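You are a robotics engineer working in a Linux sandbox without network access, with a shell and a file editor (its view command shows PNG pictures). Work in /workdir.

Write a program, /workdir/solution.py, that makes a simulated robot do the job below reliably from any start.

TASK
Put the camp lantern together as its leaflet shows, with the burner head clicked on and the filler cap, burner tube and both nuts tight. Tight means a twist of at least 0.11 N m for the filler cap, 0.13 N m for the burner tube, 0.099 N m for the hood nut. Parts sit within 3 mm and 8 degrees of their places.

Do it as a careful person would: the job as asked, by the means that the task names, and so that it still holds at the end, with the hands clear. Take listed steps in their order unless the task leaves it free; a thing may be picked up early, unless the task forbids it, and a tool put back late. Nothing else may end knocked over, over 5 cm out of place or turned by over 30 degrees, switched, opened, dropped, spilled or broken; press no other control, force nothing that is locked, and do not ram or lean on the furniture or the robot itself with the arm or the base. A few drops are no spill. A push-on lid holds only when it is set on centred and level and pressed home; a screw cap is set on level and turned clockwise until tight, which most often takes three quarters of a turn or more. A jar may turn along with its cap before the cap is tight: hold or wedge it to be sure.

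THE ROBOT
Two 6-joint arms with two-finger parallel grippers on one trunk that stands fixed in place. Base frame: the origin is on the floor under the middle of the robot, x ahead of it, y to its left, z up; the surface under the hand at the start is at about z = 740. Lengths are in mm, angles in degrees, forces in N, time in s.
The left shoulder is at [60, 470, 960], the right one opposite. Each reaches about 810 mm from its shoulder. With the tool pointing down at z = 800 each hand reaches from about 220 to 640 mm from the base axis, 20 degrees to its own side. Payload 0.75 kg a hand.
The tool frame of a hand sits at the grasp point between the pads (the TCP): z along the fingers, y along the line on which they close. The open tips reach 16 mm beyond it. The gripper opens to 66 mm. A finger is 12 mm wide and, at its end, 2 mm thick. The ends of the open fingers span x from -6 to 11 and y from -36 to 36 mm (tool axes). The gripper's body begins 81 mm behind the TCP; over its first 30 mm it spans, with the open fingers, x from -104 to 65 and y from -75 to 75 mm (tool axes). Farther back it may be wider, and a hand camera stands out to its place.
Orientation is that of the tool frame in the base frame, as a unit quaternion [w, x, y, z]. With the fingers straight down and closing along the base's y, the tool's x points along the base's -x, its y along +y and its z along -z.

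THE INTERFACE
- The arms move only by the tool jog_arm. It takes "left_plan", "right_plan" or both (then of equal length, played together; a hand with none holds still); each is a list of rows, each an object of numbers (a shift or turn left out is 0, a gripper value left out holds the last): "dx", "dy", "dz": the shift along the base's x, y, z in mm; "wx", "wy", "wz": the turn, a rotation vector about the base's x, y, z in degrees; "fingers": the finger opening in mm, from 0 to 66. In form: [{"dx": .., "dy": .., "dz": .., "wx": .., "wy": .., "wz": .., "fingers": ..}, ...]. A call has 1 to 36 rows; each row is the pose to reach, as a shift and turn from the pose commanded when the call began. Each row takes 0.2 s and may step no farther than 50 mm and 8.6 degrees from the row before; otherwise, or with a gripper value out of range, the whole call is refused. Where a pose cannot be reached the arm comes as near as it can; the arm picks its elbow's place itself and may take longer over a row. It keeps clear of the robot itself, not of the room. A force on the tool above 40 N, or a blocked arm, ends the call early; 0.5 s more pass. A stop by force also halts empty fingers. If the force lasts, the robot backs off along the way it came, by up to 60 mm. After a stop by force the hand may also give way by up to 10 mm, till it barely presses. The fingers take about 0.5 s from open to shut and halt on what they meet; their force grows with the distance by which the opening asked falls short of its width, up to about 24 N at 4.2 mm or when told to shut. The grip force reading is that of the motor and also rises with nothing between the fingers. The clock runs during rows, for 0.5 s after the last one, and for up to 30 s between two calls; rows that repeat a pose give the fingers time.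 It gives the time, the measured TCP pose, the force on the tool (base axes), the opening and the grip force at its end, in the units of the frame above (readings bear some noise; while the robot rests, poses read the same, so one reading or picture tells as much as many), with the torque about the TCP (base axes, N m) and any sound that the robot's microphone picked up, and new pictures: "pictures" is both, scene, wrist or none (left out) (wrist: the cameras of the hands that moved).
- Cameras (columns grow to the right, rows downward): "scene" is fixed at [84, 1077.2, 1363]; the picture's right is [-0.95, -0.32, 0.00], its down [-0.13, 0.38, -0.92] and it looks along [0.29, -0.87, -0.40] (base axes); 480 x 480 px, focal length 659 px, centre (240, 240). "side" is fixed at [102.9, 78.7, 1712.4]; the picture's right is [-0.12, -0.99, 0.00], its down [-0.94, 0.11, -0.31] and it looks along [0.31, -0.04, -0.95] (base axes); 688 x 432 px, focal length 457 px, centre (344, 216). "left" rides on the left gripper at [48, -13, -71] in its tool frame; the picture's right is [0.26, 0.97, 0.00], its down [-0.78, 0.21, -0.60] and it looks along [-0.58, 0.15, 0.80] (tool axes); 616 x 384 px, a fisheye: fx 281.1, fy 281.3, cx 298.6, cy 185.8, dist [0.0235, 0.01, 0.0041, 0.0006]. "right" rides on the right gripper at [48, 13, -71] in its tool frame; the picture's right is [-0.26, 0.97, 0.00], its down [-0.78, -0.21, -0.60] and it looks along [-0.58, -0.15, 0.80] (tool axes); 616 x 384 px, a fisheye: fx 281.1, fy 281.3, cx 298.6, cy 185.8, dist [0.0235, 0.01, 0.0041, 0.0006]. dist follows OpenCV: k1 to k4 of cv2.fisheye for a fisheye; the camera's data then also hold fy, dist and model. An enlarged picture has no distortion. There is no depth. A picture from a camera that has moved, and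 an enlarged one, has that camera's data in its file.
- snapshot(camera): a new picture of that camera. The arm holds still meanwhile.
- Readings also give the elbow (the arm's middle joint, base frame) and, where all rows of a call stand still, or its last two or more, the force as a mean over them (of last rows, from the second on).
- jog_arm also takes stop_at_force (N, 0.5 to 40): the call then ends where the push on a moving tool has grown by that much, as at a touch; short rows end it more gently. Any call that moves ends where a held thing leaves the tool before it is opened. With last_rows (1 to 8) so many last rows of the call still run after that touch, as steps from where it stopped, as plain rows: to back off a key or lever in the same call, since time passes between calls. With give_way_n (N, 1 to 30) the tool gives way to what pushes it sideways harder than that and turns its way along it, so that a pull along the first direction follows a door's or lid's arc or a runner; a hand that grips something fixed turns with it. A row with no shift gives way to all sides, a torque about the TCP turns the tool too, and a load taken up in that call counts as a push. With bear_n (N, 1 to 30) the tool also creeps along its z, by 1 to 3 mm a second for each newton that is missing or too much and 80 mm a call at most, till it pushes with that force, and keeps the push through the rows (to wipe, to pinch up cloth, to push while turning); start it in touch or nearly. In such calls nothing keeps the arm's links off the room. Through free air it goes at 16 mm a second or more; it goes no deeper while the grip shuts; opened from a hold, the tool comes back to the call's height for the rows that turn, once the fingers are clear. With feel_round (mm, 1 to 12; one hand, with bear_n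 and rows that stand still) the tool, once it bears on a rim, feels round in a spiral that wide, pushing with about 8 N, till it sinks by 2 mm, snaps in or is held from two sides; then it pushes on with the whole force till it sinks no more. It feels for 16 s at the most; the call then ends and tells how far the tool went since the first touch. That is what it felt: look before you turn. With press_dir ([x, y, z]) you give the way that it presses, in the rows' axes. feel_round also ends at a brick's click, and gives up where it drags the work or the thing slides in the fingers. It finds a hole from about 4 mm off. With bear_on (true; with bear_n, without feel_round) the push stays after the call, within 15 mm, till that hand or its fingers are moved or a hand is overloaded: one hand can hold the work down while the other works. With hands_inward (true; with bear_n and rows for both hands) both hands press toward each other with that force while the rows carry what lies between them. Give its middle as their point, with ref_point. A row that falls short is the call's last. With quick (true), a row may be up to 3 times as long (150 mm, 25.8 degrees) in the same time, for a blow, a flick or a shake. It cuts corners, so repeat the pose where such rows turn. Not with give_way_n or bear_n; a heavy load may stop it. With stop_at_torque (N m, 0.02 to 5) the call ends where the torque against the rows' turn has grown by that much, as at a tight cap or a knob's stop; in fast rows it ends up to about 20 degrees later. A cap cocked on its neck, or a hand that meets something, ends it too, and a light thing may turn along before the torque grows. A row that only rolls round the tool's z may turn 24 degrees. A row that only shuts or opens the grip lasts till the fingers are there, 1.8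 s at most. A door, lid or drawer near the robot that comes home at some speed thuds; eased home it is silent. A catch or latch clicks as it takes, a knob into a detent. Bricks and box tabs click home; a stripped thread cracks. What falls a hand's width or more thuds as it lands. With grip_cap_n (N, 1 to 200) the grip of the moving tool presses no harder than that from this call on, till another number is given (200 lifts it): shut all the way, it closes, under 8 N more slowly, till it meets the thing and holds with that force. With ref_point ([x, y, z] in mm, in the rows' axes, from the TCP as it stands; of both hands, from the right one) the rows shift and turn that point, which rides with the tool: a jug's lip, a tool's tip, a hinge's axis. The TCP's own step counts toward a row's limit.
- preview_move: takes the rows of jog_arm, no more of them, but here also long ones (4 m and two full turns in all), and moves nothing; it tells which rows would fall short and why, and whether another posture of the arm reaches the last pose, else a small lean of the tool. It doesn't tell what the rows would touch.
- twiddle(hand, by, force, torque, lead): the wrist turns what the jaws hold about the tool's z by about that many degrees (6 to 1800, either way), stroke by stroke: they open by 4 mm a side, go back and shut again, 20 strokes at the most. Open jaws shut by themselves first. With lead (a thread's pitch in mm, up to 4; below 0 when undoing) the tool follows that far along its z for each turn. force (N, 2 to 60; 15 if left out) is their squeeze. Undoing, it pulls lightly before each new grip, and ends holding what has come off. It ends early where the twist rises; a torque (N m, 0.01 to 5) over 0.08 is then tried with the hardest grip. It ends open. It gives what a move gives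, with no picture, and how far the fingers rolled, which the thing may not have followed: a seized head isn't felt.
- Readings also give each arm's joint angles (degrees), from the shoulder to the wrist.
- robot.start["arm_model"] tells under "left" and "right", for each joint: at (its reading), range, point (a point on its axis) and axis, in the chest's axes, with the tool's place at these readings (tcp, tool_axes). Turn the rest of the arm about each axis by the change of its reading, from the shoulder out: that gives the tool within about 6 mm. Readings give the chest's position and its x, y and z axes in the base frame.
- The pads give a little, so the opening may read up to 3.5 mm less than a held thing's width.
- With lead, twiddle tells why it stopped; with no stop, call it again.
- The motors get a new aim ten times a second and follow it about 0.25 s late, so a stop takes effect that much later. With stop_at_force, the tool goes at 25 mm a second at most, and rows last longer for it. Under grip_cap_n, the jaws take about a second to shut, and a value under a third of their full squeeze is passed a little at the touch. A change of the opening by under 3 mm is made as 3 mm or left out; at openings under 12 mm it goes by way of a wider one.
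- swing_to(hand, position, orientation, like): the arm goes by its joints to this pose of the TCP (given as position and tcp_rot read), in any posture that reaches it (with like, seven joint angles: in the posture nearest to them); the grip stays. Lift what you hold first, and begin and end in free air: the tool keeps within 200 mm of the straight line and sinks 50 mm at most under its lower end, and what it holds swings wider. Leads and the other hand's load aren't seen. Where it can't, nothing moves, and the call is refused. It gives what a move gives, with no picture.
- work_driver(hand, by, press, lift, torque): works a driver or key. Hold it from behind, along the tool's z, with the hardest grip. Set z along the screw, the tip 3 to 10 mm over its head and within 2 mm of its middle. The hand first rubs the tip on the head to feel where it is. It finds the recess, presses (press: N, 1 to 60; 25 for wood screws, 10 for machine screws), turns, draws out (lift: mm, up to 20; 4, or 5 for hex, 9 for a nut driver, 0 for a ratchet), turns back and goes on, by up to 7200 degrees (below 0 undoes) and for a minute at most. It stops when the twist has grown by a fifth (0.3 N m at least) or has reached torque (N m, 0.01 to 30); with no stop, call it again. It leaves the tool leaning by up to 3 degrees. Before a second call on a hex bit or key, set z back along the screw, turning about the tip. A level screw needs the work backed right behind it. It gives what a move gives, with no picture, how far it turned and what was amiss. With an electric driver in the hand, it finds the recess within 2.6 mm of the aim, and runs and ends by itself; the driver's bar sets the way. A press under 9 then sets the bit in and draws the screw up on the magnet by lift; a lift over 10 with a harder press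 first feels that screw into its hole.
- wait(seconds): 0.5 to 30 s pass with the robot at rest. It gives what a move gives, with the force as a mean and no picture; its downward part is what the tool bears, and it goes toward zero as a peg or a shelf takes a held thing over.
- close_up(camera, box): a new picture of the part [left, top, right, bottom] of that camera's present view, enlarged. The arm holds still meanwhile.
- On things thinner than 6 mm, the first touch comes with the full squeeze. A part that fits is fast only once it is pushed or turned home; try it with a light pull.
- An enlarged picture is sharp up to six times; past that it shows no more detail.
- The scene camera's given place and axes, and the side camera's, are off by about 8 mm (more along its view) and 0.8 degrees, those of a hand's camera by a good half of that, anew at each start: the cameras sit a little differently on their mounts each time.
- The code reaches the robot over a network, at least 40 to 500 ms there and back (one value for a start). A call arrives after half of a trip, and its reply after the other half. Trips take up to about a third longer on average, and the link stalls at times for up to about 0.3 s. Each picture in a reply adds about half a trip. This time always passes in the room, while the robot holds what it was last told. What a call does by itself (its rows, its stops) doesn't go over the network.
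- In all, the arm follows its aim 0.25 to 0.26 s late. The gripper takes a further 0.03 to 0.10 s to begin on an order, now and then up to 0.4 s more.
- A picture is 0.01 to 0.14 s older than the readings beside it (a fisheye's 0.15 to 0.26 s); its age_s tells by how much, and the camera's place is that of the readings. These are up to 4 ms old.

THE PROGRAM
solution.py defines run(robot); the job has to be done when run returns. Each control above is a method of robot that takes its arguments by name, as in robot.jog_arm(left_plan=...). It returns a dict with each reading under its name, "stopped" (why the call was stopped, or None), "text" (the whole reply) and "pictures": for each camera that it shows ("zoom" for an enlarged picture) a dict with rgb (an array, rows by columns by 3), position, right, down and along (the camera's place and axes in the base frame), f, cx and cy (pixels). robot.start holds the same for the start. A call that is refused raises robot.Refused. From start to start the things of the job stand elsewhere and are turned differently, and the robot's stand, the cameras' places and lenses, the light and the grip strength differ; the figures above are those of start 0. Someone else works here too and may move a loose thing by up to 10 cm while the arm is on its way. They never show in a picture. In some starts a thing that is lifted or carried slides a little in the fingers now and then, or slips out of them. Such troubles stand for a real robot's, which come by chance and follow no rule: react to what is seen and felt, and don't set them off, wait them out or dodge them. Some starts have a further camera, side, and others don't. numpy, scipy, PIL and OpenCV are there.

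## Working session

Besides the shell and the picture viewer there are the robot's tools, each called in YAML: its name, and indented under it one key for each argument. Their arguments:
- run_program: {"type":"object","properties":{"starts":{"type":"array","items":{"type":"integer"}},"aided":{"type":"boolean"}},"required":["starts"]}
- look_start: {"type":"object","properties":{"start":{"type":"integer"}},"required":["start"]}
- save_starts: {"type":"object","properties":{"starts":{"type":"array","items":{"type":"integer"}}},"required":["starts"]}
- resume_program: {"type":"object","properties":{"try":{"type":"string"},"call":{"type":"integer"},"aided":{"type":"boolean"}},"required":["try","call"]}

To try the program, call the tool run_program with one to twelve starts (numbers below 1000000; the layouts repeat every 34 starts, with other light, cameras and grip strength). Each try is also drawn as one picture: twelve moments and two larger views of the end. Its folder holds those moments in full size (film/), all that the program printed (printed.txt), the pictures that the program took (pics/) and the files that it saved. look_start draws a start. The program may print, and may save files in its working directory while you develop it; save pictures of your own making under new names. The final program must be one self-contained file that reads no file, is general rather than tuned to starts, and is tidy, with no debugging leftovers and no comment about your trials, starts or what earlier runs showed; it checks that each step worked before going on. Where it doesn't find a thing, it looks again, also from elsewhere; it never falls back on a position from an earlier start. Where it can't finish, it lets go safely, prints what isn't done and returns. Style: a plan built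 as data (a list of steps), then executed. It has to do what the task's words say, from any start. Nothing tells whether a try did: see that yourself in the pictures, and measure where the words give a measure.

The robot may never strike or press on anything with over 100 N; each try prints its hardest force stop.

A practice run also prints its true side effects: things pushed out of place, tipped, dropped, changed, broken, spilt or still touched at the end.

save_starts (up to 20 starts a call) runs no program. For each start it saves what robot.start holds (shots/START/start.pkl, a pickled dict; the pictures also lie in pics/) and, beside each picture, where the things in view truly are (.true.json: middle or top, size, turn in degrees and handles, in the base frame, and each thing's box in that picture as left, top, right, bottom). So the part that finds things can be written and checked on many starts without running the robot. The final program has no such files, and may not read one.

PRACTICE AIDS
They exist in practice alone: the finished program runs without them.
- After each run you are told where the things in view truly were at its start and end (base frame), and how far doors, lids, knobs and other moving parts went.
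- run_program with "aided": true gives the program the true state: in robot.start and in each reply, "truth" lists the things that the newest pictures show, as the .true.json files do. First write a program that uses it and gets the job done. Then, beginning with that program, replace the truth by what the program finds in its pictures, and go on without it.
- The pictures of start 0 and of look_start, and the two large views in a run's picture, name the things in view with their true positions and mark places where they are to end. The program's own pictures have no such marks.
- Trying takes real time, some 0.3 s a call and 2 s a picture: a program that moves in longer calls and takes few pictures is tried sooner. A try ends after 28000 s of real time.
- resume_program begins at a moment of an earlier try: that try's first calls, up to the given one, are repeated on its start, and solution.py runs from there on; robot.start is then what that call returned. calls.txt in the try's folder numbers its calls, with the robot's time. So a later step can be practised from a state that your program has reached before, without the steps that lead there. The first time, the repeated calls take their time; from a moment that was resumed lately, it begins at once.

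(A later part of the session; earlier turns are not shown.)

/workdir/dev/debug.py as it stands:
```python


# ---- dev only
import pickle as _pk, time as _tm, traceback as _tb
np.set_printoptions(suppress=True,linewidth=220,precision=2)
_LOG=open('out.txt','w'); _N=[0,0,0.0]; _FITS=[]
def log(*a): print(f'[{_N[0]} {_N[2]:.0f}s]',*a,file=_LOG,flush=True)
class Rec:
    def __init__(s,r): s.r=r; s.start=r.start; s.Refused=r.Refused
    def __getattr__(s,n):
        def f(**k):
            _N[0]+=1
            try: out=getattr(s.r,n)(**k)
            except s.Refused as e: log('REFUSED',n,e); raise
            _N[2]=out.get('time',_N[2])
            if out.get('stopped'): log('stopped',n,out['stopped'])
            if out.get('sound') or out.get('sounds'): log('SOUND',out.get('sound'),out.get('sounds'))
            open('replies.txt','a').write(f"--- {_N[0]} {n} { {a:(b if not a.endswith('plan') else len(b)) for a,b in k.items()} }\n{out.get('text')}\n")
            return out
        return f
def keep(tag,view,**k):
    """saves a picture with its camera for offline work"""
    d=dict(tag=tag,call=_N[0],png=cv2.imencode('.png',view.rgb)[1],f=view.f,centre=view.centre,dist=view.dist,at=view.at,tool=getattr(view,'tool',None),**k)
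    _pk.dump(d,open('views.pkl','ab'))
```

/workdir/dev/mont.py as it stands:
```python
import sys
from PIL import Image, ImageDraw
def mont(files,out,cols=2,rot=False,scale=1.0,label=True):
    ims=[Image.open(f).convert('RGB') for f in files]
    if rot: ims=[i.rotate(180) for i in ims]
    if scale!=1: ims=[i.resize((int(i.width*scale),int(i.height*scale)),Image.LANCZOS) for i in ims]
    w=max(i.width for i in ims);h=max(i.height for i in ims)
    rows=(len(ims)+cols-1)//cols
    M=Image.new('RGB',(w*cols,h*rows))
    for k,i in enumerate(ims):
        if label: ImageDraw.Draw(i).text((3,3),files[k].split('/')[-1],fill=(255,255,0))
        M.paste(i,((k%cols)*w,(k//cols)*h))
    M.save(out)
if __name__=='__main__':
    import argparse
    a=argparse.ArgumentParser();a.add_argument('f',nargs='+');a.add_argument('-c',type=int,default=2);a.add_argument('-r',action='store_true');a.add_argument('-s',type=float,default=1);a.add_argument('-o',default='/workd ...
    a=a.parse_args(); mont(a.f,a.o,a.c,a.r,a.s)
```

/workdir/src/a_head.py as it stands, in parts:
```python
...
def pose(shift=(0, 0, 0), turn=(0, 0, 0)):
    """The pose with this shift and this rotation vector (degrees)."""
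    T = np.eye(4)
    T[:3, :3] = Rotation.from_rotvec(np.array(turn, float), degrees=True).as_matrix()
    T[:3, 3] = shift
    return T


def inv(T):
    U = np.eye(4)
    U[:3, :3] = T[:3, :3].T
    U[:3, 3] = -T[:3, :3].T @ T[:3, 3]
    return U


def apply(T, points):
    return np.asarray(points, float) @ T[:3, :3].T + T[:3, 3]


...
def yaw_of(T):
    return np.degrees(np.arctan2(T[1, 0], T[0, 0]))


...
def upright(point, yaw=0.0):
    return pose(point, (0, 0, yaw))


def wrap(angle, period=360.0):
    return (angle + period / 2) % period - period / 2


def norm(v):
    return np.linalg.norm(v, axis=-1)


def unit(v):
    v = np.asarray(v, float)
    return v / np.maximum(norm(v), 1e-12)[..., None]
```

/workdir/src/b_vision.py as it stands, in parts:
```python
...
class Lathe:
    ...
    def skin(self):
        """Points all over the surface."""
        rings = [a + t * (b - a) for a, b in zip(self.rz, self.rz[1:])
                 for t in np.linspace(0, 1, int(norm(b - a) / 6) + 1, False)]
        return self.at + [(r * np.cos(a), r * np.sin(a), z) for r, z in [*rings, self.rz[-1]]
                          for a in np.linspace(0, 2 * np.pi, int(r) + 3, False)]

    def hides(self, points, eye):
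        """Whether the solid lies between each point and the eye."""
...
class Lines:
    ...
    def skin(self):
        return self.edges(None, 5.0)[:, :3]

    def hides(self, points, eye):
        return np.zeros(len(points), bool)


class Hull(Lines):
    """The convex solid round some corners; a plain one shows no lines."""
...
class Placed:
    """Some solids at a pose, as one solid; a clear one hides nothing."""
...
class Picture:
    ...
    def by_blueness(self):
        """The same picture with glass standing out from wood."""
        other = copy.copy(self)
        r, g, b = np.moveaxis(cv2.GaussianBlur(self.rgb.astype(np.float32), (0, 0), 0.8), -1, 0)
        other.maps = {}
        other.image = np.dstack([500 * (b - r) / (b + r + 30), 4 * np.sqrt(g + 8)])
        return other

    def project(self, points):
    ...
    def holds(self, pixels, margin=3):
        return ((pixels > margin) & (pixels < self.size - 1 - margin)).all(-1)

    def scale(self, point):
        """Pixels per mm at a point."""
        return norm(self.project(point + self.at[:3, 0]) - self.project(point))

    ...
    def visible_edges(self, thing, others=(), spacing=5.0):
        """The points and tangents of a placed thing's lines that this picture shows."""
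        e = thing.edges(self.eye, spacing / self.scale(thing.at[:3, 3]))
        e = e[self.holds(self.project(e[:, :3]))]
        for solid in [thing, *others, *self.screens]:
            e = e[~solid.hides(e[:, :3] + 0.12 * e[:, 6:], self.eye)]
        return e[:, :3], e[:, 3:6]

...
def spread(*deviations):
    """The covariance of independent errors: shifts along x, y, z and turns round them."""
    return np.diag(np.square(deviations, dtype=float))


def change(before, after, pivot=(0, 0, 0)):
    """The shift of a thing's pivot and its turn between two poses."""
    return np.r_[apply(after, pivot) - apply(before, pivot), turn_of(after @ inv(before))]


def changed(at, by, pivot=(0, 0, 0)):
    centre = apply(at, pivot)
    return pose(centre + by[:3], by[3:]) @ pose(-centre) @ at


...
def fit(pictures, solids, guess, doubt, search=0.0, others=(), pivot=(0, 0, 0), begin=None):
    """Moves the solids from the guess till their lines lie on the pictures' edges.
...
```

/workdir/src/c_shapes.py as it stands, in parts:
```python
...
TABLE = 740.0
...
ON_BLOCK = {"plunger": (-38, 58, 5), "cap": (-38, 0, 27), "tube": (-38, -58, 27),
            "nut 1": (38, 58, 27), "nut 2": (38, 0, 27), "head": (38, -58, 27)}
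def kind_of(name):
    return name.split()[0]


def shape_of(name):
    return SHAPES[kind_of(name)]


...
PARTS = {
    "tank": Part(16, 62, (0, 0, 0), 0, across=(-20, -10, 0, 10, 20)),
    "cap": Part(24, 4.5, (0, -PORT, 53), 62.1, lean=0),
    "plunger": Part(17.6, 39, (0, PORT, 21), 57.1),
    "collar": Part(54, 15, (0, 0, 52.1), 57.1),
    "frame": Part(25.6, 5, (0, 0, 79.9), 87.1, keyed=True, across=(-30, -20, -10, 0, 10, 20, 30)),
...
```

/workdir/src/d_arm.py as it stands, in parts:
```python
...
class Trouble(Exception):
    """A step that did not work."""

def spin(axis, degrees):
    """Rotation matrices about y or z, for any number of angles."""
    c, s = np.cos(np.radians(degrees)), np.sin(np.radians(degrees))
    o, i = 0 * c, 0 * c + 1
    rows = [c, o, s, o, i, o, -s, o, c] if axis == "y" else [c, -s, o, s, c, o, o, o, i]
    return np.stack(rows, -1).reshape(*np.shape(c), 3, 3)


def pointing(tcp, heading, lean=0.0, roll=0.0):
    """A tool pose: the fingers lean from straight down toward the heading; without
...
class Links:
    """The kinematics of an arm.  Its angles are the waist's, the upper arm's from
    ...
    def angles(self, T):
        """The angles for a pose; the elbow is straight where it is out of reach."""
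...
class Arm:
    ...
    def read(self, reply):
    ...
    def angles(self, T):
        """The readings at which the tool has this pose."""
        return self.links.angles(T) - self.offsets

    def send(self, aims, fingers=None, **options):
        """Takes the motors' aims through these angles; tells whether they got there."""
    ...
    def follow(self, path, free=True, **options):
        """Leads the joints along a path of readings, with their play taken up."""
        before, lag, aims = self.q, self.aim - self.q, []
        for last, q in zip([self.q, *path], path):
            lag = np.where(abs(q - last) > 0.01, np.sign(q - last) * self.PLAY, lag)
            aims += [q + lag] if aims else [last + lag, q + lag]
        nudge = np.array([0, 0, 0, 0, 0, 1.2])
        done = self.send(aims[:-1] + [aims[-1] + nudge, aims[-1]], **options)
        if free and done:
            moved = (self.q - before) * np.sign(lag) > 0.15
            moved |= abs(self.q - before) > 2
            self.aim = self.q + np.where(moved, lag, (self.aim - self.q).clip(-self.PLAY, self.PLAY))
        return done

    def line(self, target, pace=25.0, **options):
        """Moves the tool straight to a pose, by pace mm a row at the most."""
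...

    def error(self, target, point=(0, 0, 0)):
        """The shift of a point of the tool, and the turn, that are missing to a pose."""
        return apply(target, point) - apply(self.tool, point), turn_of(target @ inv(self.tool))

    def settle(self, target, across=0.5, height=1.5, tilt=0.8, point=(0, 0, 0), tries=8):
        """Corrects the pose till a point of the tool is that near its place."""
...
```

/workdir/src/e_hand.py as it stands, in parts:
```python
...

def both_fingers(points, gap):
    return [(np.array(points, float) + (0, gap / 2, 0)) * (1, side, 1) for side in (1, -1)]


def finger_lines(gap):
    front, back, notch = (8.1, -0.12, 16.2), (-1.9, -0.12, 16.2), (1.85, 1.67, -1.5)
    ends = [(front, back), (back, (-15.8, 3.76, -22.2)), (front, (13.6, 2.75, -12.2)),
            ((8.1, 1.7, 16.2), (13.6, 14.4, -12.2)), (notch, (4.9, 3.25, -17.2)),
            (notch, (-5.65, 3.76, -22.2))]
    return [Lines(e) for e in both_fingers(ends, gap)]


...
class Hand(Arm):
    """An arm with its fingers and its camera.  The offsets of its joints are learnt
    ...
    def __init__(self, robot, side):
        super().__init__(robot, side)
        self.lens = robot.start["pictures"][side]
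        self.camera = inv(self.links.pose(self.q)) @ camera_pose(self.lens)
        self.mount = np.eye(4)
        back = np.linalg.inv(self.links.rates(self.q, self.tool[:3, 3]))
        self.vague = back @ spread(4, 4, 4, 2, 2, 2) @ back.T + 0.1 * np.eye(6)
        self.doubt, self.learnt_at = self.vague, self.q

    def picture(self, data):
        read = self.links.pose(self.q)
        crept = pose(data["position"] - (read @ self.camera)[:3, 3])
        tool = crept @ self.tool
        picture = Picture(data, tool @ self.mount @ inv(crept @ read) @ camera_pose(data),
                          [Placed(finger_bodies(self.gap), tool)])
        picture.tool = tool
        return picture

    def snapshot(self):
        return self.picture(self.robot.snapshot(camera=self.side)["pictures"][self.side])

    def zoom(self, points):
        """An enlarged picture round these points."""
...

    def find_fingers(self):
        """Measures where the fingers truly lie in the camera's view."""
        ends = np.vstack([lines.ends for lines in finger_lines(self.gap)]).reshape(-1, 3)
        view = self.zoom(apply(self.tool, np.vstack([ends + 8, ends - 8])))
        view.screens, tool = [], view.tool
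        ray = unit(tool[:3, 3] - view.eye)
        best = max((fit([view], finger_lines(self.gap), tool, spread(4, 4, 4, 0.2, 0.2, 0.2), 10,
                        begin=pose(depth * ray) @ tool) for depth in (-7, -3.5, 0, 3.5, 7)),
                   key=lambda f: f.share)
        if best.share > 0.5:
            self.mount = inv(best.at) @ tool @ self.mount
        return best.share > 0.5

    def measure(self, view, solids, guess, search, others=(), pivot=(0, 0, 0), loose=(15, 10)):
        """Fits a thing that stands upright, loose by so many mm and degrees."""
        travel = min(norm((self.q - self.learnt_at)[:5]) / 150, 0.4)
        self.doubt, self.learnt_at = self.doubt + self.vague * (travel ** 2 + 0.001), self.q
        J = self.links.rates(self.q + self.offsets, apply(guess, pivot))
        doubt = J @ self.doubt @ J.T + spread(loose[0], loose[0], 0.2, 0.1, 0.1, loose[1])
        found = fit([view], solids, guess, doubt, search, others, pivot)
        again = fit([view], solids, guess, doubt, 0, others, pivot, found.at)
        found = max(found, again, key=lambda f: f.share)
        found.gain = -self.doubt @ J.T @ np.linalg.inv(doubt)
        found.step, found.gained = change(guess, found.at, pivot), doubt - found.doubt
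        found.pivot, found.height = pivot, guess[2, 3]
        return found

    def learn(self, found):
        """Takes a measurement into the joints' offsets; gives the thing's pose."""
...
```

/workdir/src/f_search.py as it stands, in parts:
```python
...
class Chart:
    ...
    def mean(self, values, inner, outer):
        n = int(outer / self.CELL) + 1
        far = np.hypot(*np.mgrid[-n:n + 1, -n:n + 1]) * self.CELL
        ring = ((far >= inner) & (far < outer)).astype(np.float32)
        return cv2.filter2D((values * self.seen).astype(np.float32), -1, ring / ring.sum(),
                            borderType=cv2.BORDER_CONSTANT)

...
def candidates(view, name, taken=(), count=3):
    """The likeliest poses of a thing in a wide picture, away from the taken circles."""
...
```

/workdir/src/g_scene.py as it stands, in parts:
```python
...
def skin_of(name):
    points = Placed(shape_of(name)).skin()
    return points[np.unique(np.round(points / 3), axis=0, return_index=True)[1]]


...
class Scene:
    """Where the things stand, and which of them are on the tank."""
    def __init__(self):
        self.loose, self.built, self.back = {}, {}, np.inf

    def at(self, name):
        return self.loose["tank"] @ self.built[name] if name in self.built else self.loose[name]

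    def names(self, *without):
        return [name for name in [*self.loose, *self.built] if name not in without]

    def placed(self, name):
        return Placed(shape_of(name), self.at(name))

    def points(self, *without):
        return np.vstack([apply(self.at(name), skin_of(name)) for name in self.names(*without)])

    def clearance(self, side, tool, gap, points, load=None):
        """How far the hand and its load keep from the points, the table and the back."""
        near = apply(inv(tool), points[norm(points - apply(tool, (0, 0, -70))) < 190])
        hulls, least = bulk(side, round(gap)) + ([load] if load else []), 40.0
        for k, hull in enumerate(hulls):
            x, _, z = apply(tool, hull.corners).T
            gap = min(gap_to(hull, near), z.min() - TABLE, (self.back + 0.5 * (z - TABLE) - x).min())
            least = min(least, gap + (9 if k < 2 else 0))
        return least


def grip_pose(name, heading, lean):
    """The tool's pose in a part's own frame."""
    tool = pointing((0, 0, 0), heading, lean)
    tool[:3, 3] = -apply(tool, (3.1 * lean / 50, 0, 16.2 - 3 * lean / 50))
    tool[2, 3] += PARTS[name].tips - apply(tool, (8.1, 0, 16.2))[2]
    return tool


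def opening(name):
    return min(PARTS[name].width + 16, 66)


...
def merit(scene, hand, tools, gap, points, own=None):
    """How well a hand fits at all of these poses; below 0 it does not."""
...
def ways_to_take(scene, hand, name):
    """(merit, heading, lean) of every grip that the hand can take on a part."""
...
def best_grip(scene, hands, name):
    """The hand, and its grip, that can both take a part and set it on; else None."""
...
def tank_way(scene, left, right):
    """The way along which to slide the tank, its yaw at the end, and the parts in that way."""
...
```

```bash
cd /workdir; cat > src/h_job.py <<'E'


# ----------------------------------------------------- looking and carrying

# Poses of the left hand from which the table is searched; the right one mirrors them.
LOOKOUTS = [((370, 190, 980), -5, 22), ((350, 170, 1000), 0, -12), ((390, 40, 960), -25, 22),
            ((450, 250, 960), -10, 15), ((300, 260, 960), -35, 0), ((470, 100, 960), -10, 25)]
REST = ((270, 380, 1010), -10, 0)


def mirrored(hand, point, heading, lean):
    side = 1 if hand.side == "left" else -1
    return pointing(np.multiply(point, (1, side, 1)), side * heading, lean)


def middle_of(name):
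    z = skin_of(name)[:, 2]
    return np.array([0, 0, (z.min() + z.max()) / 2])


class Bench:
    """The two hands at the table: what they see, and how they fetch things."""

    def __init__(self, robot):
        self.robot, self.scene = robot, Scene()
        self.left, self.right = self.hands = [Hand(robot, side) for side in ("left", "right")]

    def group(self, name):
        """A thing and the parts that ride on it."""
        scene = self.scene
        riders = {"tank": scene.built, "block": scene.pegged}.get(name, ())
        return [name, *riders]

    def look(self, hand, name, search=12.0, guess=None, view=None):
        """Measures a standing thing in an enlarged picture; tells whether it is there."""
        scene, names = self.scene, self.group(name)
        at = scene.at(name) if guess is None else guess
        solids = [Placed(shape_of(n), scene.on(name, n), lines=n == name or n != "globe")
                  for n in names]
        others = [scene.placed(n) for n in scene.names(*names)] + hand.load()
        if view is None:
            points = apply(at, Placed(solids).skin()[::3])
            view = hand.zoom(np.vstack([points + s * (search + 3) * a
                                        for s in (-1, 1) for a in np.eye(3)[:2]]))
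        if name == "globe":
            view = view.by_blueness()
        turns = PARTS[name].keyed if name in PARTS else True
        loose = 15, 10 if turns or name == "tank" else 0.1
        fresh = guess is not None and turns and name != "block"
        yaws = range(0, 180, 20) if fresh else range(-60, 61, 30) if guess is not None and name == "tank" else [0]
        found = max((hand.measure(view, solids, at @ pose(turn=(0, 0, yaw)), search, others,
                                  middle_of(name), loose) for yaw in yaws), key=lambda f: f.share)
        self.note(name, view, solids, others, found)
        if found.share < (0.35 if name == "globe" else 0.5) or found.count < 40:
            return False
        scene.put(name, hand.learn(found))
        return True

    def note(self, *a):
        pass

    def search(self, hand, view, names):
        """Looks for these things in a wide picture; gives those that it did not find."""
        scene, missing = self.scene, []
        for name in names:
            taken = [(scene.at(n)[:3, 3], 65 if n == "block" else LOOKS[kind_of(n)][1])
                     for n in scene.names(name)]
            for guess in candidates(view, name, taken):
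                points = apply(guess, skin_of(name)[::5])
                if view.shows(points) > 0.75 and self.look(hand, name, 20, guess):
                    break
            else:
                missing.append(name)
        return missing

    def find(self, names, hands=None):
        """Searches the table from one place after the other."""
        for lookout in LOOKOUTS:
            for hand in hands or self.hands:
                if names:
                    self.travel(hand, mirrored(hand, *lookout))
                    if not hand.measured:
                        hand.find_fingers()
                    names = self.search(hand, hand.snapshot(), names)
        if names:
            raise Trouble("cannot find the " + ", ".join(names))

    def raised(self, hand, tool, height):
        """The angles that hold the tool this high, nearer to the shoulder if need be."""
        tool = pose((0, 0, max(height - tool[2, 3], 0))) @ tool
        inward = unit((hand.links.shoulder - tool[:3, 3]) * (1, 1, 0))
        return next((q for q in (hand.angles(pose(d * inward) @ tool) for d in range(0, 150, 3))
                     if q[2] > 15), hand.angles(tool))

    def travel(self, hand, target):
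        """Takes a hand up, over what is in its way, and down to a pose."""
        for other in self.hands:
            if other is not hand and not other.resting and target[1, 3] * other.sign > -150:
                self.rest(other)
        hand.resting = False
        here, scene = hand.tool, self.scene
        points = scene.points() if scene.names() else np.zeros((0, 3))
        load = Hull(apply(hand.held, skin_of(hand.holds)), True) if hand.holds else None

        def clear(q):
            return scene.clearance(hand.side, hand.links.pose(q + hand.offsets), hand.gap, points, load)

        def column(tool, top):
            return [self.raised(hand, tool, z)
                    for z in np.linspace(tool[2, 3], top, int(max(top - tool[2, 3], 0) / 22) + 2)]

        ways = []
        for top in min(here[2, 3], target[2, 3]) + np.arange(0, 260, 20):
            up, down = column(here, top), column(target, top)[::-1]
            count = int(max(norm(change(hand.links.pose(up[-1]), hand.links.pose(down[0]))[:3]) / 25,
                            abs(up[-1] - down[0]).max() / 6.5)) + 2
            over = list(np.linspace(up[-1], down[0], count))
            least = min(map(clear, over))
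            ways.append((min(least, 14) - top / 1000, up + over[1:-1] + down))
            if least > 14 or least > min(map(clear, (hand.q, down[-1]))) - 1.5 and count < 4:
                break
        if not hand.follow(max(ways, key=lambda way: way[0])[1]):
            raise Trouble("the " + hand.side + " hand was stopped on its way")

    def rest(self, hand):
        self.travel(hand, mirrored(hand, *REST))
        hand.resting = True

    def survey(self):
        self.find(["tank", "block", "hood", "frame", "collar", "mantle", "globe"])
        self.scene.back = self.scene.points()[:, 0].max() + 15

    def reach_for(self, hand, name, grip):
        """Brings the open fingers round a thing, by sight."""
        scene = self.scene
        hand.grip(opening(name))
        hover = grip @ pose((0, 0, -38))
        self.travel(hand, scene.at(name) @ hover)
        for _ in range(3):
            if name in scene.pegged:
                self.look(hand, "block")
            before = scene.at(name)
            if not self.look(hand, name, 6 if name in scene.pegged else 14):
                raise Lost(name)
            if not PARTS[name].across and not PARTS[name].keyed:
                scene.put(name, upright(scene.at(name)[:3, 3], yaw_of(before)))
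            shift, turn = hand.error(scene.at(name) @ hover)
            if norm(shift) < 7 and norm(turn) < 3:
                break
            hand.line(scene.at(name) @ hover)
        target = scene.at(name) @ grip
        hand.line(target @ pose((0, 0, -18)), 10)
        hand.settle(target @ pose((0, 0, -18)), 1.5, 3, 1.5, TIPS)
        hand.line(target, 6)
        hand.settle(target, 1.0, 1.0, 0.8, TIPS, 5)

    def close_on(self, hand, name):
        part = PARTS[name]
        hand.grip(0, grip_cap_n=part.squeeze)
        if abs(hand.gap - part.width) > 4:
            raise Trouble(f"the fingers closed to {hand.gap:.0f} mm on the {name}")

    def take(self, hand, name, grip):
        scene, part = self.scene, PARTS[name]
        self.reach_for(hand, name, grip)
        self.close_on(hand, name)
        held = inv(hand.tool) @ scene.at(name)
        held[1, 3] -= apply(held, (0, 0, part.tips))[1]
        hand.holds, hand.held = name, held
        lift = 12 + (34 if name == "plunger" else 12)
        scene.remove(name)
        hand.line(pose((0, 0, lift)) @ hand.tool, 6)
        self.see_load(hand)

    def see_load(self, hand):
        """Measures how the part lies in the fingers."""
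        name = hand.holds
        points = apply(hand.tool @ hand.held, skin_of(name))
        view = hand.zoom(np.vstack([points + 5 * s * a for s in (-1, 1) for a in np.eye(3)]))
        if name == "globe":
            view = view.by_blueness()
        axes = np.kron(np.eye(2), view.tool[:3, :3])
        doubt = axes @ spread(1.2, 0.4, 1.2, 1.5, 2, 3 if PARTS[name].keyed else 1) @ axes.T
        found = fit([view], shape_of(name), view.tool @ hand.held, doubt, 4, (), (0, 0, PARTS[name].tips))
        self.note("held " + name, view, shape_of(name), [], found)
        hand.held = inv(view.tool) @ found.at

    def slide_tank(self):
        """Slides the tank by its post to where the hands can work on it from above."""
        scene = self.scene
        way, yaw, blocking = tank_way(scene, *self.hands)
        for name in blocking:
            self.put_aside(name, way)
        for _ in range(10):
            at = scene.at("tank")
            way = way[norm(way - at[:2, 3]).argmin():]
            if norm(way[-1] - at[:2, 3]) < 9 and abs(wrap(yaw - yaw_of(at))) < 10:
                return
            self.slide(way, yaw)
        raise Trouble("the tank does not slide to its place")

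    def slide(self, way, yaw):
        """One pull, as far along the way as one grip allows."""
        scene, best = self.scene, (-1, None)
        at, points = scene.at("tank"), scene.points("tank")
        length = np.r_[0, np.cumsum(norm(np.diff(way, axis=0)))]
        stops = np.linspace(0, length[-1], int(length[-1] / 20) + 3)
        for hand in self.hands:
            for value, heading, lean in ways_to_take(scene, hand, "tank"):
                grip = grip_pose("tank", heading, lean)
                swing = wrap(heading, 180)
                tools = [upright([*(np.interp(s, length, c) for c in way.T), TABLE],
                                 yaw_of(at) + t * wrap(yaw - yaw_of(at) - swing)) @ grip
                         for s, t in zip(stops, np.linspace(0, 1, len(stops)))]
                fits = np.cumprod([merit(scene, hand, [tool], 16, points) > 17 for tool in tools])
                value += 30 * fits.mean()
                if fits.sum() > 1 and value > best[0]:
                    best = value, (hand, grip, tools[1:min(fits.sum(), 9)])
        if best[1] is None:
            raise Trouble("no hand can slide the tank")
        hand, grip, tools = best[1]
        self.reach_for(hand, "tank", grip)
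        self.close_on(hand, "tank")
        hand.follow([hand.angles(tool) for tool in tools], free=False)
        scene.put("tank", flat(hand.tool @ inv(grip)) @ pose(turn=(0, 0, wrap(heading_of(grip), 180))))
        self.let_go(hand, "tank")
        if not self.look(hand, "tank", 15):
            self.find(["tank"], [hand])

    def let_go(self, hand, name):
        hand.relax()
        hand.grip(opening(name))
        hand.holds = None
        hand.line(hand.tool @ pose((0, 0, -38)), 10)
E
python3 - <<'E'
s=open('/workdir/src/a_head.py').read()
s=s.replace('''def wrap(''','''def flat(T, height=740.0):
    """The upright pose at this height that is nearest to a pose."""
    return upright((*T[:2, 3], height), yaw_of(T))


def heading_of(tool):
    """Where a tool that points down has its back."""
    return np.degrees(np.arctan2(-tool[0, 1], tool[1, 1]))


def wrap(''')
open('/workdir/src/a_head.py','w').write(s)
s=open('/workdir/src/b_vision.py').read()
s=s.replace('''    def scale(self, point):''','''    def shows(self, points):
        """The share of these points that are in the picture and not behind the fingers."""
        seen = self.holds(self.project(points))
        for screen in self.screens:
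            seen &= ~screen.hides(points, self.eye)
        return seen.mean()

    def scale(self, point):''')
open('/workdir/src/b_vision.py','w').write(s)
s=open('/workdir/src/g_scene.py').read()
s=s.replace('''        self.loose, self.built, self.back = {}, {}, np.inf

    def at(self, name):
        return self.loose["tank"] @ self.built[name] if name in self.built else self.loose[name]

    def names(self, *without):
        return [name for name in [*self.loose, *self.built] if name not in without]
''','''        self.loose, self.built, self.back = {}, {}, np.inf
        self.pegged = {name: pose(at) for name, at in ON_BLOCK.items()}

    def on(self, base, name):
        return np.eye(4) if name == base else {**self.built, **self.pegged}[name]

    def at(self, name):
        base = "tank" if name in self.built else "block" if name in self.pegged else name
        return self.loose[base] @ self.on(base, name)

    def put(self, name, at):
        if name in self.built:
            self.built[name] = inv(self.loose["tank"]) @ at
        elif name in self.pegged:
            self.pegged[name] = inv(self.loose["block"]) @ at
        else:
            self.loose[name] = at

    def remove(self, name):
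        for places in self.loose, self.built, self.pegged:
            places.pop(name, None)

    def names(self, *without):
        pegged = self.pegged if "block" in self.loose else ()
        return [name for name in [*self.loose, *self.built, *pegged] if name not in without]
''')
open('/workdir/src/g_scene.py','w').write(s)
s=open('/workdir/src/d_arm.py').read()
s=s.replace('''def spin(axis''','''class Lost(Trouble):
    """A thing is not where it was."""


def spin(axis''')
s=s.replace('''        nudge = np.array([0, 0, 0, 0, 0, 1.2])
        done = self.send(aims[:-1] + [aims[-1] + nudge, aims[-1]], **options)
''','''        done = self.send(aims + aims[-1:], **options)
''')
s=s.replace('''    def error(self''','''    def relax(self):
        """Takes back whatever the aim lies beyond the joints' play."""
        self.send([self.q + (self.aim - self.q).clip(-self.PLAY, self.PLAY)])

    def error(self''')
open('/workdir/src/d_arm.py','w').write(s)
s=open('/workdir/src/e_hand.py').read()
s=s.replace('''def both_fingers(''','''TIPS = (0, 0, 14)


def both_fingers(''')
s=s.replace('''        self.mount = np.eye(4)
''','''        self.sign = 1 if side == "left" else -1
        self.mount, self.measured = np.eye(4), False
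        self.holds, self.held, self.resting = None, None, False
''')
s=s.replace('''    def picture(self, data):''','''    def load(self):
        return [Placed(shape_of(self.holds), self.tool @ self.held)] if self.holds else []

    def picture(self, data):''')
i=s.index('    def find_fingers');j=s.index('    def measure')
s=s[:i]+'''    def find_fingers(self):
        """Measures where the fingers truly lie in the camera's view, half shut and open."""
        found = []
        for gap in (30, 66):
            self.grip(gap)
            lines = finger_lines(self.gap)
            ends = np.vstack([line.ends for line in lines]).reshape(-1, 3)
            view = self.zoom(apply(self.tool, np.vstack([ends + 8, ends - 8])))
            view.screens, tool = [], view.tool
            ray = unit(tool[:3, 3] - view.eye)
            best = max((fit([view], lines, tool, spread(4, 4, 4, 0.1, 0.1, 0.1), 10,
                            begin=pose(depth * ray) @ tool) for depth in np.arange(-10, 11, 3.3)),
                       key=lambda f: f.share)
            found.append(change(np.eye(4), inv(best.at) @ tool))
            if best.share < 0.5:
                return
        if norm(found[0] - found[1]) < 3:
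            self.mount, self.measured = changed(self.mount, np.mean(found, 0)), True

'''+s[j:]
open('/workdir/src/e_hand.py','w').write(s)
E
cat >> dev/debug.py <<'E'
def _note(self,tag,view,solids,others,found):
    t=Placed(solids,found.at); x,_=view.visible_edges(t,others,7.0); im=view.rgb.copy()
    for u in view.project(x): cv2.circle(im,(int(u[0]*8),int(u[1]*8)),7,(255,0,255),-1,cv2.LINE_AA,3)
    cv2.imwrite(f"v{_N[0]:04d}_{tag.replace(' ','_')}.jpg",im[::-1,::-1,::-1])
    st=getattr(found,'step',None)
    log('look',tag,'share %.2f n %d'%(found.share,found.count),'at',found.at[:3,3],'%.1f'%yaw_of(found.at),'step',st if st is not None else '')
    keep(tag,view,found=found.at,share=found.share,gap=[h.gap for h in self.hands if norm(h.tool[:3,3]-view.tool[:3,3])<9][0],built=dict(self.scene.built),pegged=dict(self.scene.pegged),hands=[(h.q,h.offsets,h.holds,h.held) for h in self.hands])
Bench.note=_note
def _wrap(cls,name,after=None):
    old=getattr(cls,name)
    def f(self,*a,**k):
        r=old(self,*a,**k); after(self,r,*a,**k); return r
    setattr(cls,name,f)
_wrap(Hand,'find_fingers',lambda s,r:log('fingers',s.side,s.measured,s.mount[:3,3]))
_wrap(Hand,'learn',lambda s,r,f:log('   offsets',s.side,s.offsets,'at',r[:3,3]))
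_wrap(Arm,'settle',lambda s,r,T,*a,**k:log('settle',r,*s.error(T,TIPS)))
_wrap(Hand,'grip',lambda s,r,g,**k:log('grip',g,'->',s.gap,s.reply[s.side+'_grip_force']))
_wrap(Bench,'see_load',lambda s,r,h:log('held',h.holds,apply(h.held,(0,0,PARTS[h.holds].tips)),h.held[:3,2]*57.3))
def save(job,tag):
    st=dict(scene=job.scene.__dict__,hands=[{k:v for k,v in h.__dict__.items() if k not in('robot','links','reply')}|{'links':h.links.__dict__} for h in job.hands],N=list(_N))
    _pk.dump(st,open(f'ck_{tag}.pkl','wb')); log('CHECKPOINT',tag)
def restore(cls,robot,blob):
    import base64,zlib
    st=_pk.loads(zlib.decompress(base64.b64decode(blob)));job=cls.__new__(cls);job.robot=robot;job.scene=Scene();job.scene.__dict__=st['scene'];job.hands=[]
    for d in st['hands']:
        h=Hand.__new__(Hand);h.__dict__.update(d);h.links=Links.__new__(Links);h.links.__dict__=d['links'];h.robot=robot;h.reply={};job.hands.append(h)
    job.left,job.right=job.hands;_N[:]=st['N'];return job
E
cat > dev/ck.py <<'E'
import sys,pickle,zlib,base64,glob
d=glob.glob(f'/workdir/runs/{sys.argv[1]}*')[0]
st=pickle.load(open(f'{d}/ck_{sys.argv[2]}.pkl','rb'))
for h in st['hands']: h['lens']=dict(h['lens'],rgb=h['lens']['rgb']*0)
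open('/workdir/dev/blob.py','w').write('BLOB=%r\n'%base64.b64encode(zlib.compress(pickle.dumps(st))))
print(d.split('/')[-1],'call',st['N'][0])
E
cat > dev/x3.py <<'E'
def run(robot):
    robot=Rec(robot); job=Bench(robot)
    try:
        job.survey(); save(job,'survey')
        job.slide_tank(); save(job,'slid')
        hand,grip=best_grip(job.scene,job.hands,'cap')
        job.take(hand,'cap',grip); save(job,'cap')
    except Exception: log(_tb.format_exc()); print(_tb.format_exc()[-300:])
E
dev/build.sh dev/debug.py dev/x3.py
```

```text
1390 solution.py
```

run_program:
  starts: [9,23]

```text
start 9: the program ran to its end; ended at 92 s after 64 calls; force stops 0; side effects: none; picture: runs/016_start9/film.png
truly, at the start (base frame, mm): pump plunger middle [387.0, 280.0, 770.0], turned -91.0 degrees; slotted collar middle [563.0, 283.0, 754.0], turned -79.0 degrees; lantern frame middle [465.0, -99.0, 782.0], turned -88.0 degrees; hard mantle middle [572.0, 169.0, 754.0], turned -120.0 degrees; glass globe middle [462.0, -222.0, 774.0], turned -80.0 degrees; lantern hood middle [633.0, -164.0, 748.0], turned -85.0 degrees; filler cap middle [387.0, 222.0, 774.0], turned -91.0 degrees; burner tube middle [386.0, 164.0, 781.0], turned -91.0 degrees; burner head middle [462.0, 163.0, 774.0], turned -91.0 degrees; hood nut middle [463.0, 279.0, 777.0], turned -91.0 degrees; hood nut middle [463.0, 221.0, 777.0], turned -91.0 degrees; drilled parts block middle [425.0, 221.0, 757.0], turned -91.0 degrees; lantern tank middle [523.0, 50.0, 789.0], turned -90.0 degrees
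truly, at the end (base frame, mm): pump plunger middle [387.0, 280.0, 770.0], turned -91.0 degrees; slotted collar middle [563.0, 283.0, 754.0], turned -79.0 degrees; lantern frame middle [465.0, -99.0, 782.0], turned -88.0 degrees; hard mantle middle [572.0, 169.0, 754.0], turned -120.0 degrees; glass globe middle [462.0, -222.0, 774.0], turned -80.0 degrees; lantern hood middle [633.0, -164.0, 748.0], turned -85.0 degrees; filler cap middle [387.0, 222.0, 774.0], turned -91.0 degrees; burner tube middle [386.0, 164.0, 781.0], turned -91.0 degrees; burner head middle [462.0, 163.0, 774.0], turned -91.0 degrees; hood nut middle [463.0, 279.0, 777.0], turned -91.0 degrees; hood nut middle [463.0, 221.0, 777.0], turned -91.0 degrees; drilled parts block middle [425.0, 221.0, 757.0], turned -91.0 degrees; lantern tank middle [307.0, 43.0, 789.0], turned -69.0 degrees; friction plate middle [460.0, -388.0, 754.0], turned -76.0 degrees; long plate rest middle [460.0, -460.0, 746.0], turned -90.0 degrees; friction plate middle [460.0, -532.0, 754.0], turned -90.0 degrees
, line 1389, in run
    job.take(hand,'cap',grip); save(job,'cap')
    ~~~~~~~~^^^^^^^^^^^^^^^^^
  File "solution.py", line 1262, in take
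    self.reach_for(hand, name, grip)
    ~~~~~~~~~~~~~~^^^^^^^^^^^^^^^^^^
  File "solution.py", line 1241, in reach_for
    raise Lost(name)
<run_path>.Lost: cap

start 23: the program ran to its end; ended at 366 s after 233 calls; force stops 0; side effects: none; picture: runs/016_start23/film.png
truly, at the start (base frame, mm): pump plunger middle [482.0, 226.0, 770.0], turned -89.0 degrees; slotted collar middle [668.0, 239.0, 754.0], turned -80.0 degrees; lantern frame middle [480.0, -137.0, 782.0], turned -71.0 degrees; hard mantle middle [668.0, 116.0, 754.0], turned -68.0 degrees; glass globe middle [591.0, -295.0, 774.0], turned -62.0 degrees; lantern hood middle [621.0, -148.0, 748.0], turned -96.0 degrees; filler cap middle [483.0, 168.0, 774.0], turned -89.0 degrees; burner tube middle [484.0, 110.0, 781.0], turned -89.0 degrees; burner head middle [560.0, 112.0, 774.0], turned -89.0 degrees; hood nut middle [558.0, 228.0, 777.0], turned -89.0 degrees; hood nut middle [559.0, 170.0, 777.0], turned -89.0 degrees; drilled parts block middle [521.0, 169.0, 757.0], turned -89.0 degrees; lantern tank middle [523.0, 0.0, 789.0], turned -90.0 degrees
truly, at the end (base frame, mm): pump plunger middle [482.0, 226.0, 770.0], turned -89.0 degrees; slotted collar middle [668.0, 239.0, 754.0], turned -80.0 degrees; lantern frame middle [480.0, -137.0, 782.0], turned -71.0 degrees; hard mantle middle [668.0, 116.0, 754.0], turned -68.0 degrees; glass globe middle [591.0, -295.0, 774.0], turned -62.0 degrees; lantern hood middle [621.0, -148.0, 748.0], turned -96.0 degrees; filler cap middle [483.0, 168.0, 774.0], turned -89.0 degrees; burner tube middle [484.0, 110.0, 781.0], turned -89.0 degrees; burner head middle [560.0, 112.0, 774.0], turned -89.0 degrees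; hood nut middle [558.0, 228.0, 777.0], turned -89.0 degrees; hood nut middle [559.0, 170.0, 777.0], turned -89.0 degrees; lantern tank middle [293.0, 38.0, 789.0], turned -91.0 degrees; drilled parts block middle [521.0, 169.0, 757.0], turned -89.0 degrees; friction plate middle [460.0, -438.0, 754.0], turned -76.0 degrees; long plate rest middle [460.0, -510.0, 746.0], turned -90.0 degrees; friction plate middle [460.0, -582.0, 754.0], turned -90.0 degrees
Traceback (most recent call last):
  File "solution.py", line 1387, in run
    job.slide_tank(); save(job,'slid')
    ~~~~~~~~~~~~~~^^
  File "solution.py", line 1297, in slide_tank
    raise Trouble("the tank does not slide to its place")
<run_path>.Trouble: the tank does not slide to its place
```

```bash
cd /workdir; cut -c1-170 runs/016_start9/out.txt | head -60; echo; grep -v offsets runs/016_start23/out.txt | cut -c1-170 | sed -n '1,45p'
```

```text
[2 4s] grip 30 -> 30.0 0.0
[4 6s] grip 66 -> 65.9 0.0
[5 6s] fingers left True [-0.06 -4.87  1.44]
[7 6s] look tank share 0.75 n 838 at [519.    46.79 735.67] -4.5 step [ 16.44 -12.14  -4.35   1.67   0.    -4.46]
[7 6s]    offsets left [ 0.41 -1.23  1.5  -0.92 -1.55 -0.23] at [517.71  42.92 740.  ]
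[8 6s] look block share 0.32 n 813 at [505.93 272.51 739.53] 174.8 step [-6.57 -4.97 -0.47 -0.09  0.02 -0.19]
[9 6s] look block share 0.25 n 862 at [437.59 333.71 740.25] 105.3 step [-4.91 -6.29  0.25  0.03  0.01  0.26]
[10 6s] look hood share 0.85 n 302 at [ 603.21 -174.18  742.92] 0.5 step [ 13.17 -16.64   2.92  -0.29  -0.25   0.5 ]
[10 6s]    offsets left [ 0.37 -1.34  1.54 -0.93 -1.04 -0.34] at [ 602.11 -170.65  740.  ]
[11 6s] look frame share 0.85 n 417 at [440.27 -95.29 740.44] -2.2 step [-2.2  -7.76  0.44 -0.03  0.04 -2.18]
[11 6s]    offsets left [ 0.39 -1.39  1.67 -0.84 -1.07 -0.47] at [440.91 -94.31 740.  ]
[12 6s] look collar share 0.86 n 558 at [565.16 277.19 739.55] 0.1 step [-12.3   -0.34  -0.45   0.12   0.16   0.15]
[12 6s]    offsets left [ 0.48 -1.45  1.77 -0.82 -1.33 -0.29] at [566.59 276.38 740.  ]
[13 6s] look mantle share 0.86 n 143 at [566.72 161.65 739.94] -0.0 step [-5.77 -0.86 -0.06  0.04  0.01 -0.03]
[13 6s]    offsets left [ 0.53 -1.44  1.76 -0.83 -1.37 -0.28] at [567.11 161.68 740.  ]
[14 6s] look globe share 0.06 n 431 at [661.6  341.51 739.75] 0.3 step [-38.38 -13.47  -0.25  -0.02   0.03   0.3 ]
[15 6s] look globe share 0.09 n 407 at [781.58 336.19 739.89] -0.3 step [ -5.91 -16.31  -0.11  -0.01   0.01  -0.34]
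[16 6s] look globe share 0.08 n 454 at [705.56 341.71 739.6 ] 0.1 step [-34.42 -15.78  -0.4   -0.03   0.04   0.15]
[18 21s] grip 30 -> 30.0 0.1
[20 24s] grip 66 -> 65.9 0.1
[21 24s] fingers right True [-1.7  -1.08 -0.22]
[23 24s] look globe share 0.69 n 568 at [ 457.47 -233.79  735.23] -0.8 step [-16.45   6.52  -4.79  -0.55   1.8   -0.81]
[23 24s]    offsets right [ 0.4  -1.12  1.49 -1.39 -1.9   0.6 ] at [ 465.17 -230.32  740.  ]
[26 29s] look block share 0.79 n 847 at [425.94 210.15 739.22] -4.1 step [ 1.   -1.83 -0.79 -2.21  0.26  0.91]
[26 29s]    offsets left [-0.62 -0.77  0.97  0.53 -0.31 -3.01] at [423.35 219.21 740.  ]
[26 29s] CHECKPOINT survey
[27 32s] grip 32 -> 32.0 0.3
[30 40s] look tank share 0.80 n 783 at [526.24  48.66 742.78] -2.6 step [ 8.13  5.2   2.78  0.63 -0.48  1.43]
[30 40s]    offsets left [-0.66 -0.26  0.5   0.   -0.36 -3.9 ] at [525.1   45.68 740.  ]
[32 42s] look tank share 0.82 n 863 at [524.77  45.97 739.94] -1.6 step [-0.28  0.22 -0.06  0.08  0.05  0.01]
[32 42s]    offsets left [-0.68 -0.27  0.52  0.03 -0.44 -4.  ] at [524.88  45.6  740.  ]
[35 48s] settle True [ 0.56 -0.41  2.16] [-0.15 -0.15 -0.45]
[40 55s] settle True [-0.33  0.67  0.9 ] [-0.18 -0.01 -0.1 ]
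[41 56s] grip 0 -> 17.9 33.3
[44 61s] grip 32 -> 32.0 0.1
[46 63s] look tank share 0.61 n 874 at [377.97  50.57 739.93] -20.6 step [-1.18  2.06 -0.07  0.07  0.09  0.53]
[46 63s]    offsets left [-0.73 -0.3   0.59  0.13 -0.55 -4.13] at [377.94  50.13 740.  ]
[47 65s] grip 32 -> 32.0 0.1
[49 68s] look tank share 0.54 n 781 at [378.26  49.5  740.01] -20.3 step [ 0.18 -0.51  0.01 -0.15 -0.16  0.3 ]
[49 68s]    offsets left [-0.73 -0.19  0.4   0.09 -0.26 -4.25] at [377.76  49.94 740.  ]
[52 74s] settle True [ 1.25 -0.22  1.97] [-0.33  0.23  0.24]
[54 77s] settle True [-0.52 -0.55 -0.26] [-0.12  0.14  0.1 ]
[55 78s] grip 0 -> 18.3 33.4
[58 83s] grip 32 -> 32.4 0.1
[60 85s] look tank share 0.50 n 804 at [308.45  44.21 740.41] -21.3 step [-0.71 -0.82  0.41 -0.09 -0.04 -1.45]
[60 85s]    offsets left [-0.72 -0.17  0.44  0.1  -0.22 -4.25] at [308.26  44.78 740.  ]
[60 85s] CHECKPOINT slid
[61 87s] grip 40 -> 40.2 0.1
[63 91s] look block share 0.82 n 554 at [420.36 218.71 739.06] -1.8 step [-2.93 -0.5  -0.94 -0.02  0.2   1.06]
[63 91s]    offsets left [-0.78 -0.26  0.4   0.27 -0.25 -4.33] at [421.12 218.34 740.  ]
[64 91s] look cap share 0.44 n 521 at [383.27 219.58 767.  ] -1.9 step [ 0.13 -0.01  0.    0.01  0.   -0.  ]
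[64 91s] Traceback (most recent call last):
  File "solution.py", line 1389, in run
    job.take(hand,'cap',grip); save(job,'cap')
    ~~~~~~~~^^^^^^^^^^^^^^^^^
  File "solution.py", line 1262, in take
    self.reach_for(hand, name, grip)
    ~~~~~~~~~~~~~~^^^^^^^^^^^^^^^^^^
  File "solution.py", line 1241, in reach_for
    raise Lost(name)

[2 4s] grip 30 -> 30.0 0.0
[4 7s] grip 66 -> 66.0 0.0
[5 7s] fingers left True [-0.56  2.88 -2.55]
[7 7s] look tank share 0.29 n 760 at [510.45  11.92 741.37] -2.9 step [ 18.09 -18.11   1.37   0.03   0.16  -2.95]
[8 7s] look tank share 0.25 n 664 at [515.1  -58.96 752.1 ] 30.9 step [ 6.64 -0.35 12.08 -1.31 -1.12  0.89]
[9 7s] look block share 0.82 n 795 at [516.69 175.22 732.67] -0.4 step [ 4.5  -0.03 -7.33  1.06  1.33 -0.45]
[10 7s] look hood share 0.13 n 451 at [505.44   4.89 739.53] 114.8 step [-27.06  29.88  -0.47   0.08   0.01  -5.23]
[11 7s] look hood share 0.19 n 430 at [516.36   7.52 740.43] 79.4 step [ 11.36 -17.47   0.43  -0.07  -0.04  -0.65]
[12 7s] look frame share 0.77 n 397 at [ 468.52 -132.16  742.26] 16.9 step [  5.97 -16.94   2.26  -0.3   -0.08  -3.08]
[13 7s] look collar share 0.83 n 463 at [670.27 237.22 739.07] -0.1 step [10.32 -2.81 -0.93  0.1   0.18 -0.08]
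[14 7s] look mantle share 0.75 n 120 at [665.55 114.59 740.06] -0.1 step [15.55 -7.91  0.06  0.01  0.   -0.06]
[15 7s] look globe share 0.23 n 106 at [ 552.02 -240.98  740.7 ] 0.4 step [ 17.01 -20.93   0.7   -0.08  -0.02   0.44]
[16 7s] look globe share 0.12 n 501 at [662.93 294.35 739.77] -0.4 step [-24.56 -30.63  -0.23  -0.03   0.02  -0.43]
[17 7s] look globe share 0.64 n 86 at [ 574.11 -293.22  739.2 ] 0.3 step [ 19.12 -38.28  -0.8    0.11   0.02   0.29]
[19 24s] grip 30 -> 30.0 0.2
[21 26s] grip 66 -> 66.0 0.0
[22 26s] fingers right True [-4.57 -6.33 -1.81]
[24 26s] look tank share 0.24 n 1204 at [ 561.29 -176.77  746.97] 1.0 step [ 5.1  10.89  6.96 -0.2  -1.39  0.96]
[25 26s] look tank share 0.38 n 622 at [506.96 -29.63 748.32] 1.1 step [19.26  8.46  8.28  2.22 -0.25  1.13]
[26 26s] look tank share 0.24 n 1216 at [ 718.54 -267.59  747.58] -59.0 step [ 5.38 -1.66  7.56 -1.09 -0.76  0.96]
[27 26s] look hood share 0.87 n 505 at [ 613.74 -167.51  733.35] -4.8 step [11.45  2.94 -6.67 -3.32  1.36 -4.76]
[32 41s] look tank share 0.28 n 1028 at [ 729.19 -238.81  739.67] 60.3 step [11.68  8.57 -0.33  0.14 -0.02  0.32]
[36 50s] look tank share 0.72 n 1175 at [530.99   4.76 746.27] -2.1 step [ 0.61 -2.63  6.27 -0.13 -0.44 -2.12]
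[36 50s] CHECKPOINT survey
[37 54s] grip 32 -> 31.9 0.2
[39 57s] look tank share 0.72 n 773 at [532.68   4.9  742.71] -1.2 step [2.2  1.08 2.71 0.14 0.02 0.06]
[41 59s] look tank share 0.72 n 826 at [532.16   2.3  739.82] -0.8 step [-0.26  0.11 -0.18  0.09  0.07  0.07]
[42 62s] settle True [-0.29 -0.48 -0.26] [0.14 0.03 0.09]
[43 64s] settle True [-0.11  0.27  0.66] [-0.2   0.22  0.1 ]
[44 65s] grip 0 -> 18.0 32.8
[47 70s] grip 32 -> 31.9 0.0
[49 72s] look tank share 0.52 n 819 at [387.95  10.58 738.78] -20.2 step [-0.21  1.2  -1.22  0.16  0.18 -0.31]
[50 75s] grip 32 -> 31.9 0.1
[52 78s] look tank share 0.54 n 728 at [389.8    6.8  740.85] -19.1 step [ 1.51 -2.18  0.84 -0.36 -0.51  1.08]
[53 80s] settle True [-0.42 -0.86  0.18] [-0.05  0.21  0.04]
[54 82s] settle True [ 0.32 -0.17  0.57] [-0.19  0.13 -0.02]
[55 83s] grip 0 -> 18.3 33.1
[58 88s] grip 32 -> 32.2 0.1
[60 90s] look tank share 0.47 n 793 at [306.09  46.48 739.46] -17.9 step [ 0.7  -0.8  -0.54  0.08 -0.07  1.97]
[63 94s] look tank share 0.24 n 720 at [569.99 -84.92 741.3 ] -31.5 step [-0.18 -4.85  1.3  -0.07 -0.19 -1.48]
[66 99s] look tank share 0.64 n 902 at [303.22  44.8  740.5 ] 23.5 step [-3.94 -5.22  0.5  -0.    0.4  -6.54]
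[67 103s] grip 32 -> 32.2 0.1
[69 106s] look tank share 0.66 n 761 at [307.05  47.13 739.76] 20.0 step [ 1.12  1.9  -0.24  0.19 -0.34 -3.67]
[71 108s] look tank share 0.65 n 777 at [306.14  47.12 739.95] 20.5 step [ 0.01 -0.03 -0.05  0.01 -0.06 -0.03]
[72 110s] settle True [ 1.06  0.3  -1.46] [ 0.11 -0.13  0.19]
```

```bash
cd /workdir; d=runs/016_start9; python3 dev/mont.py $d/v0032_tank.jpg $d/v0046_tank.jpg $d/v0060_tank.jpg $d/v0063_block.jpg $d/v0064_cap.jpg runs/016_start23/v0007_tank.jpg -c 3 -s .8
```

```text
(no output)
```

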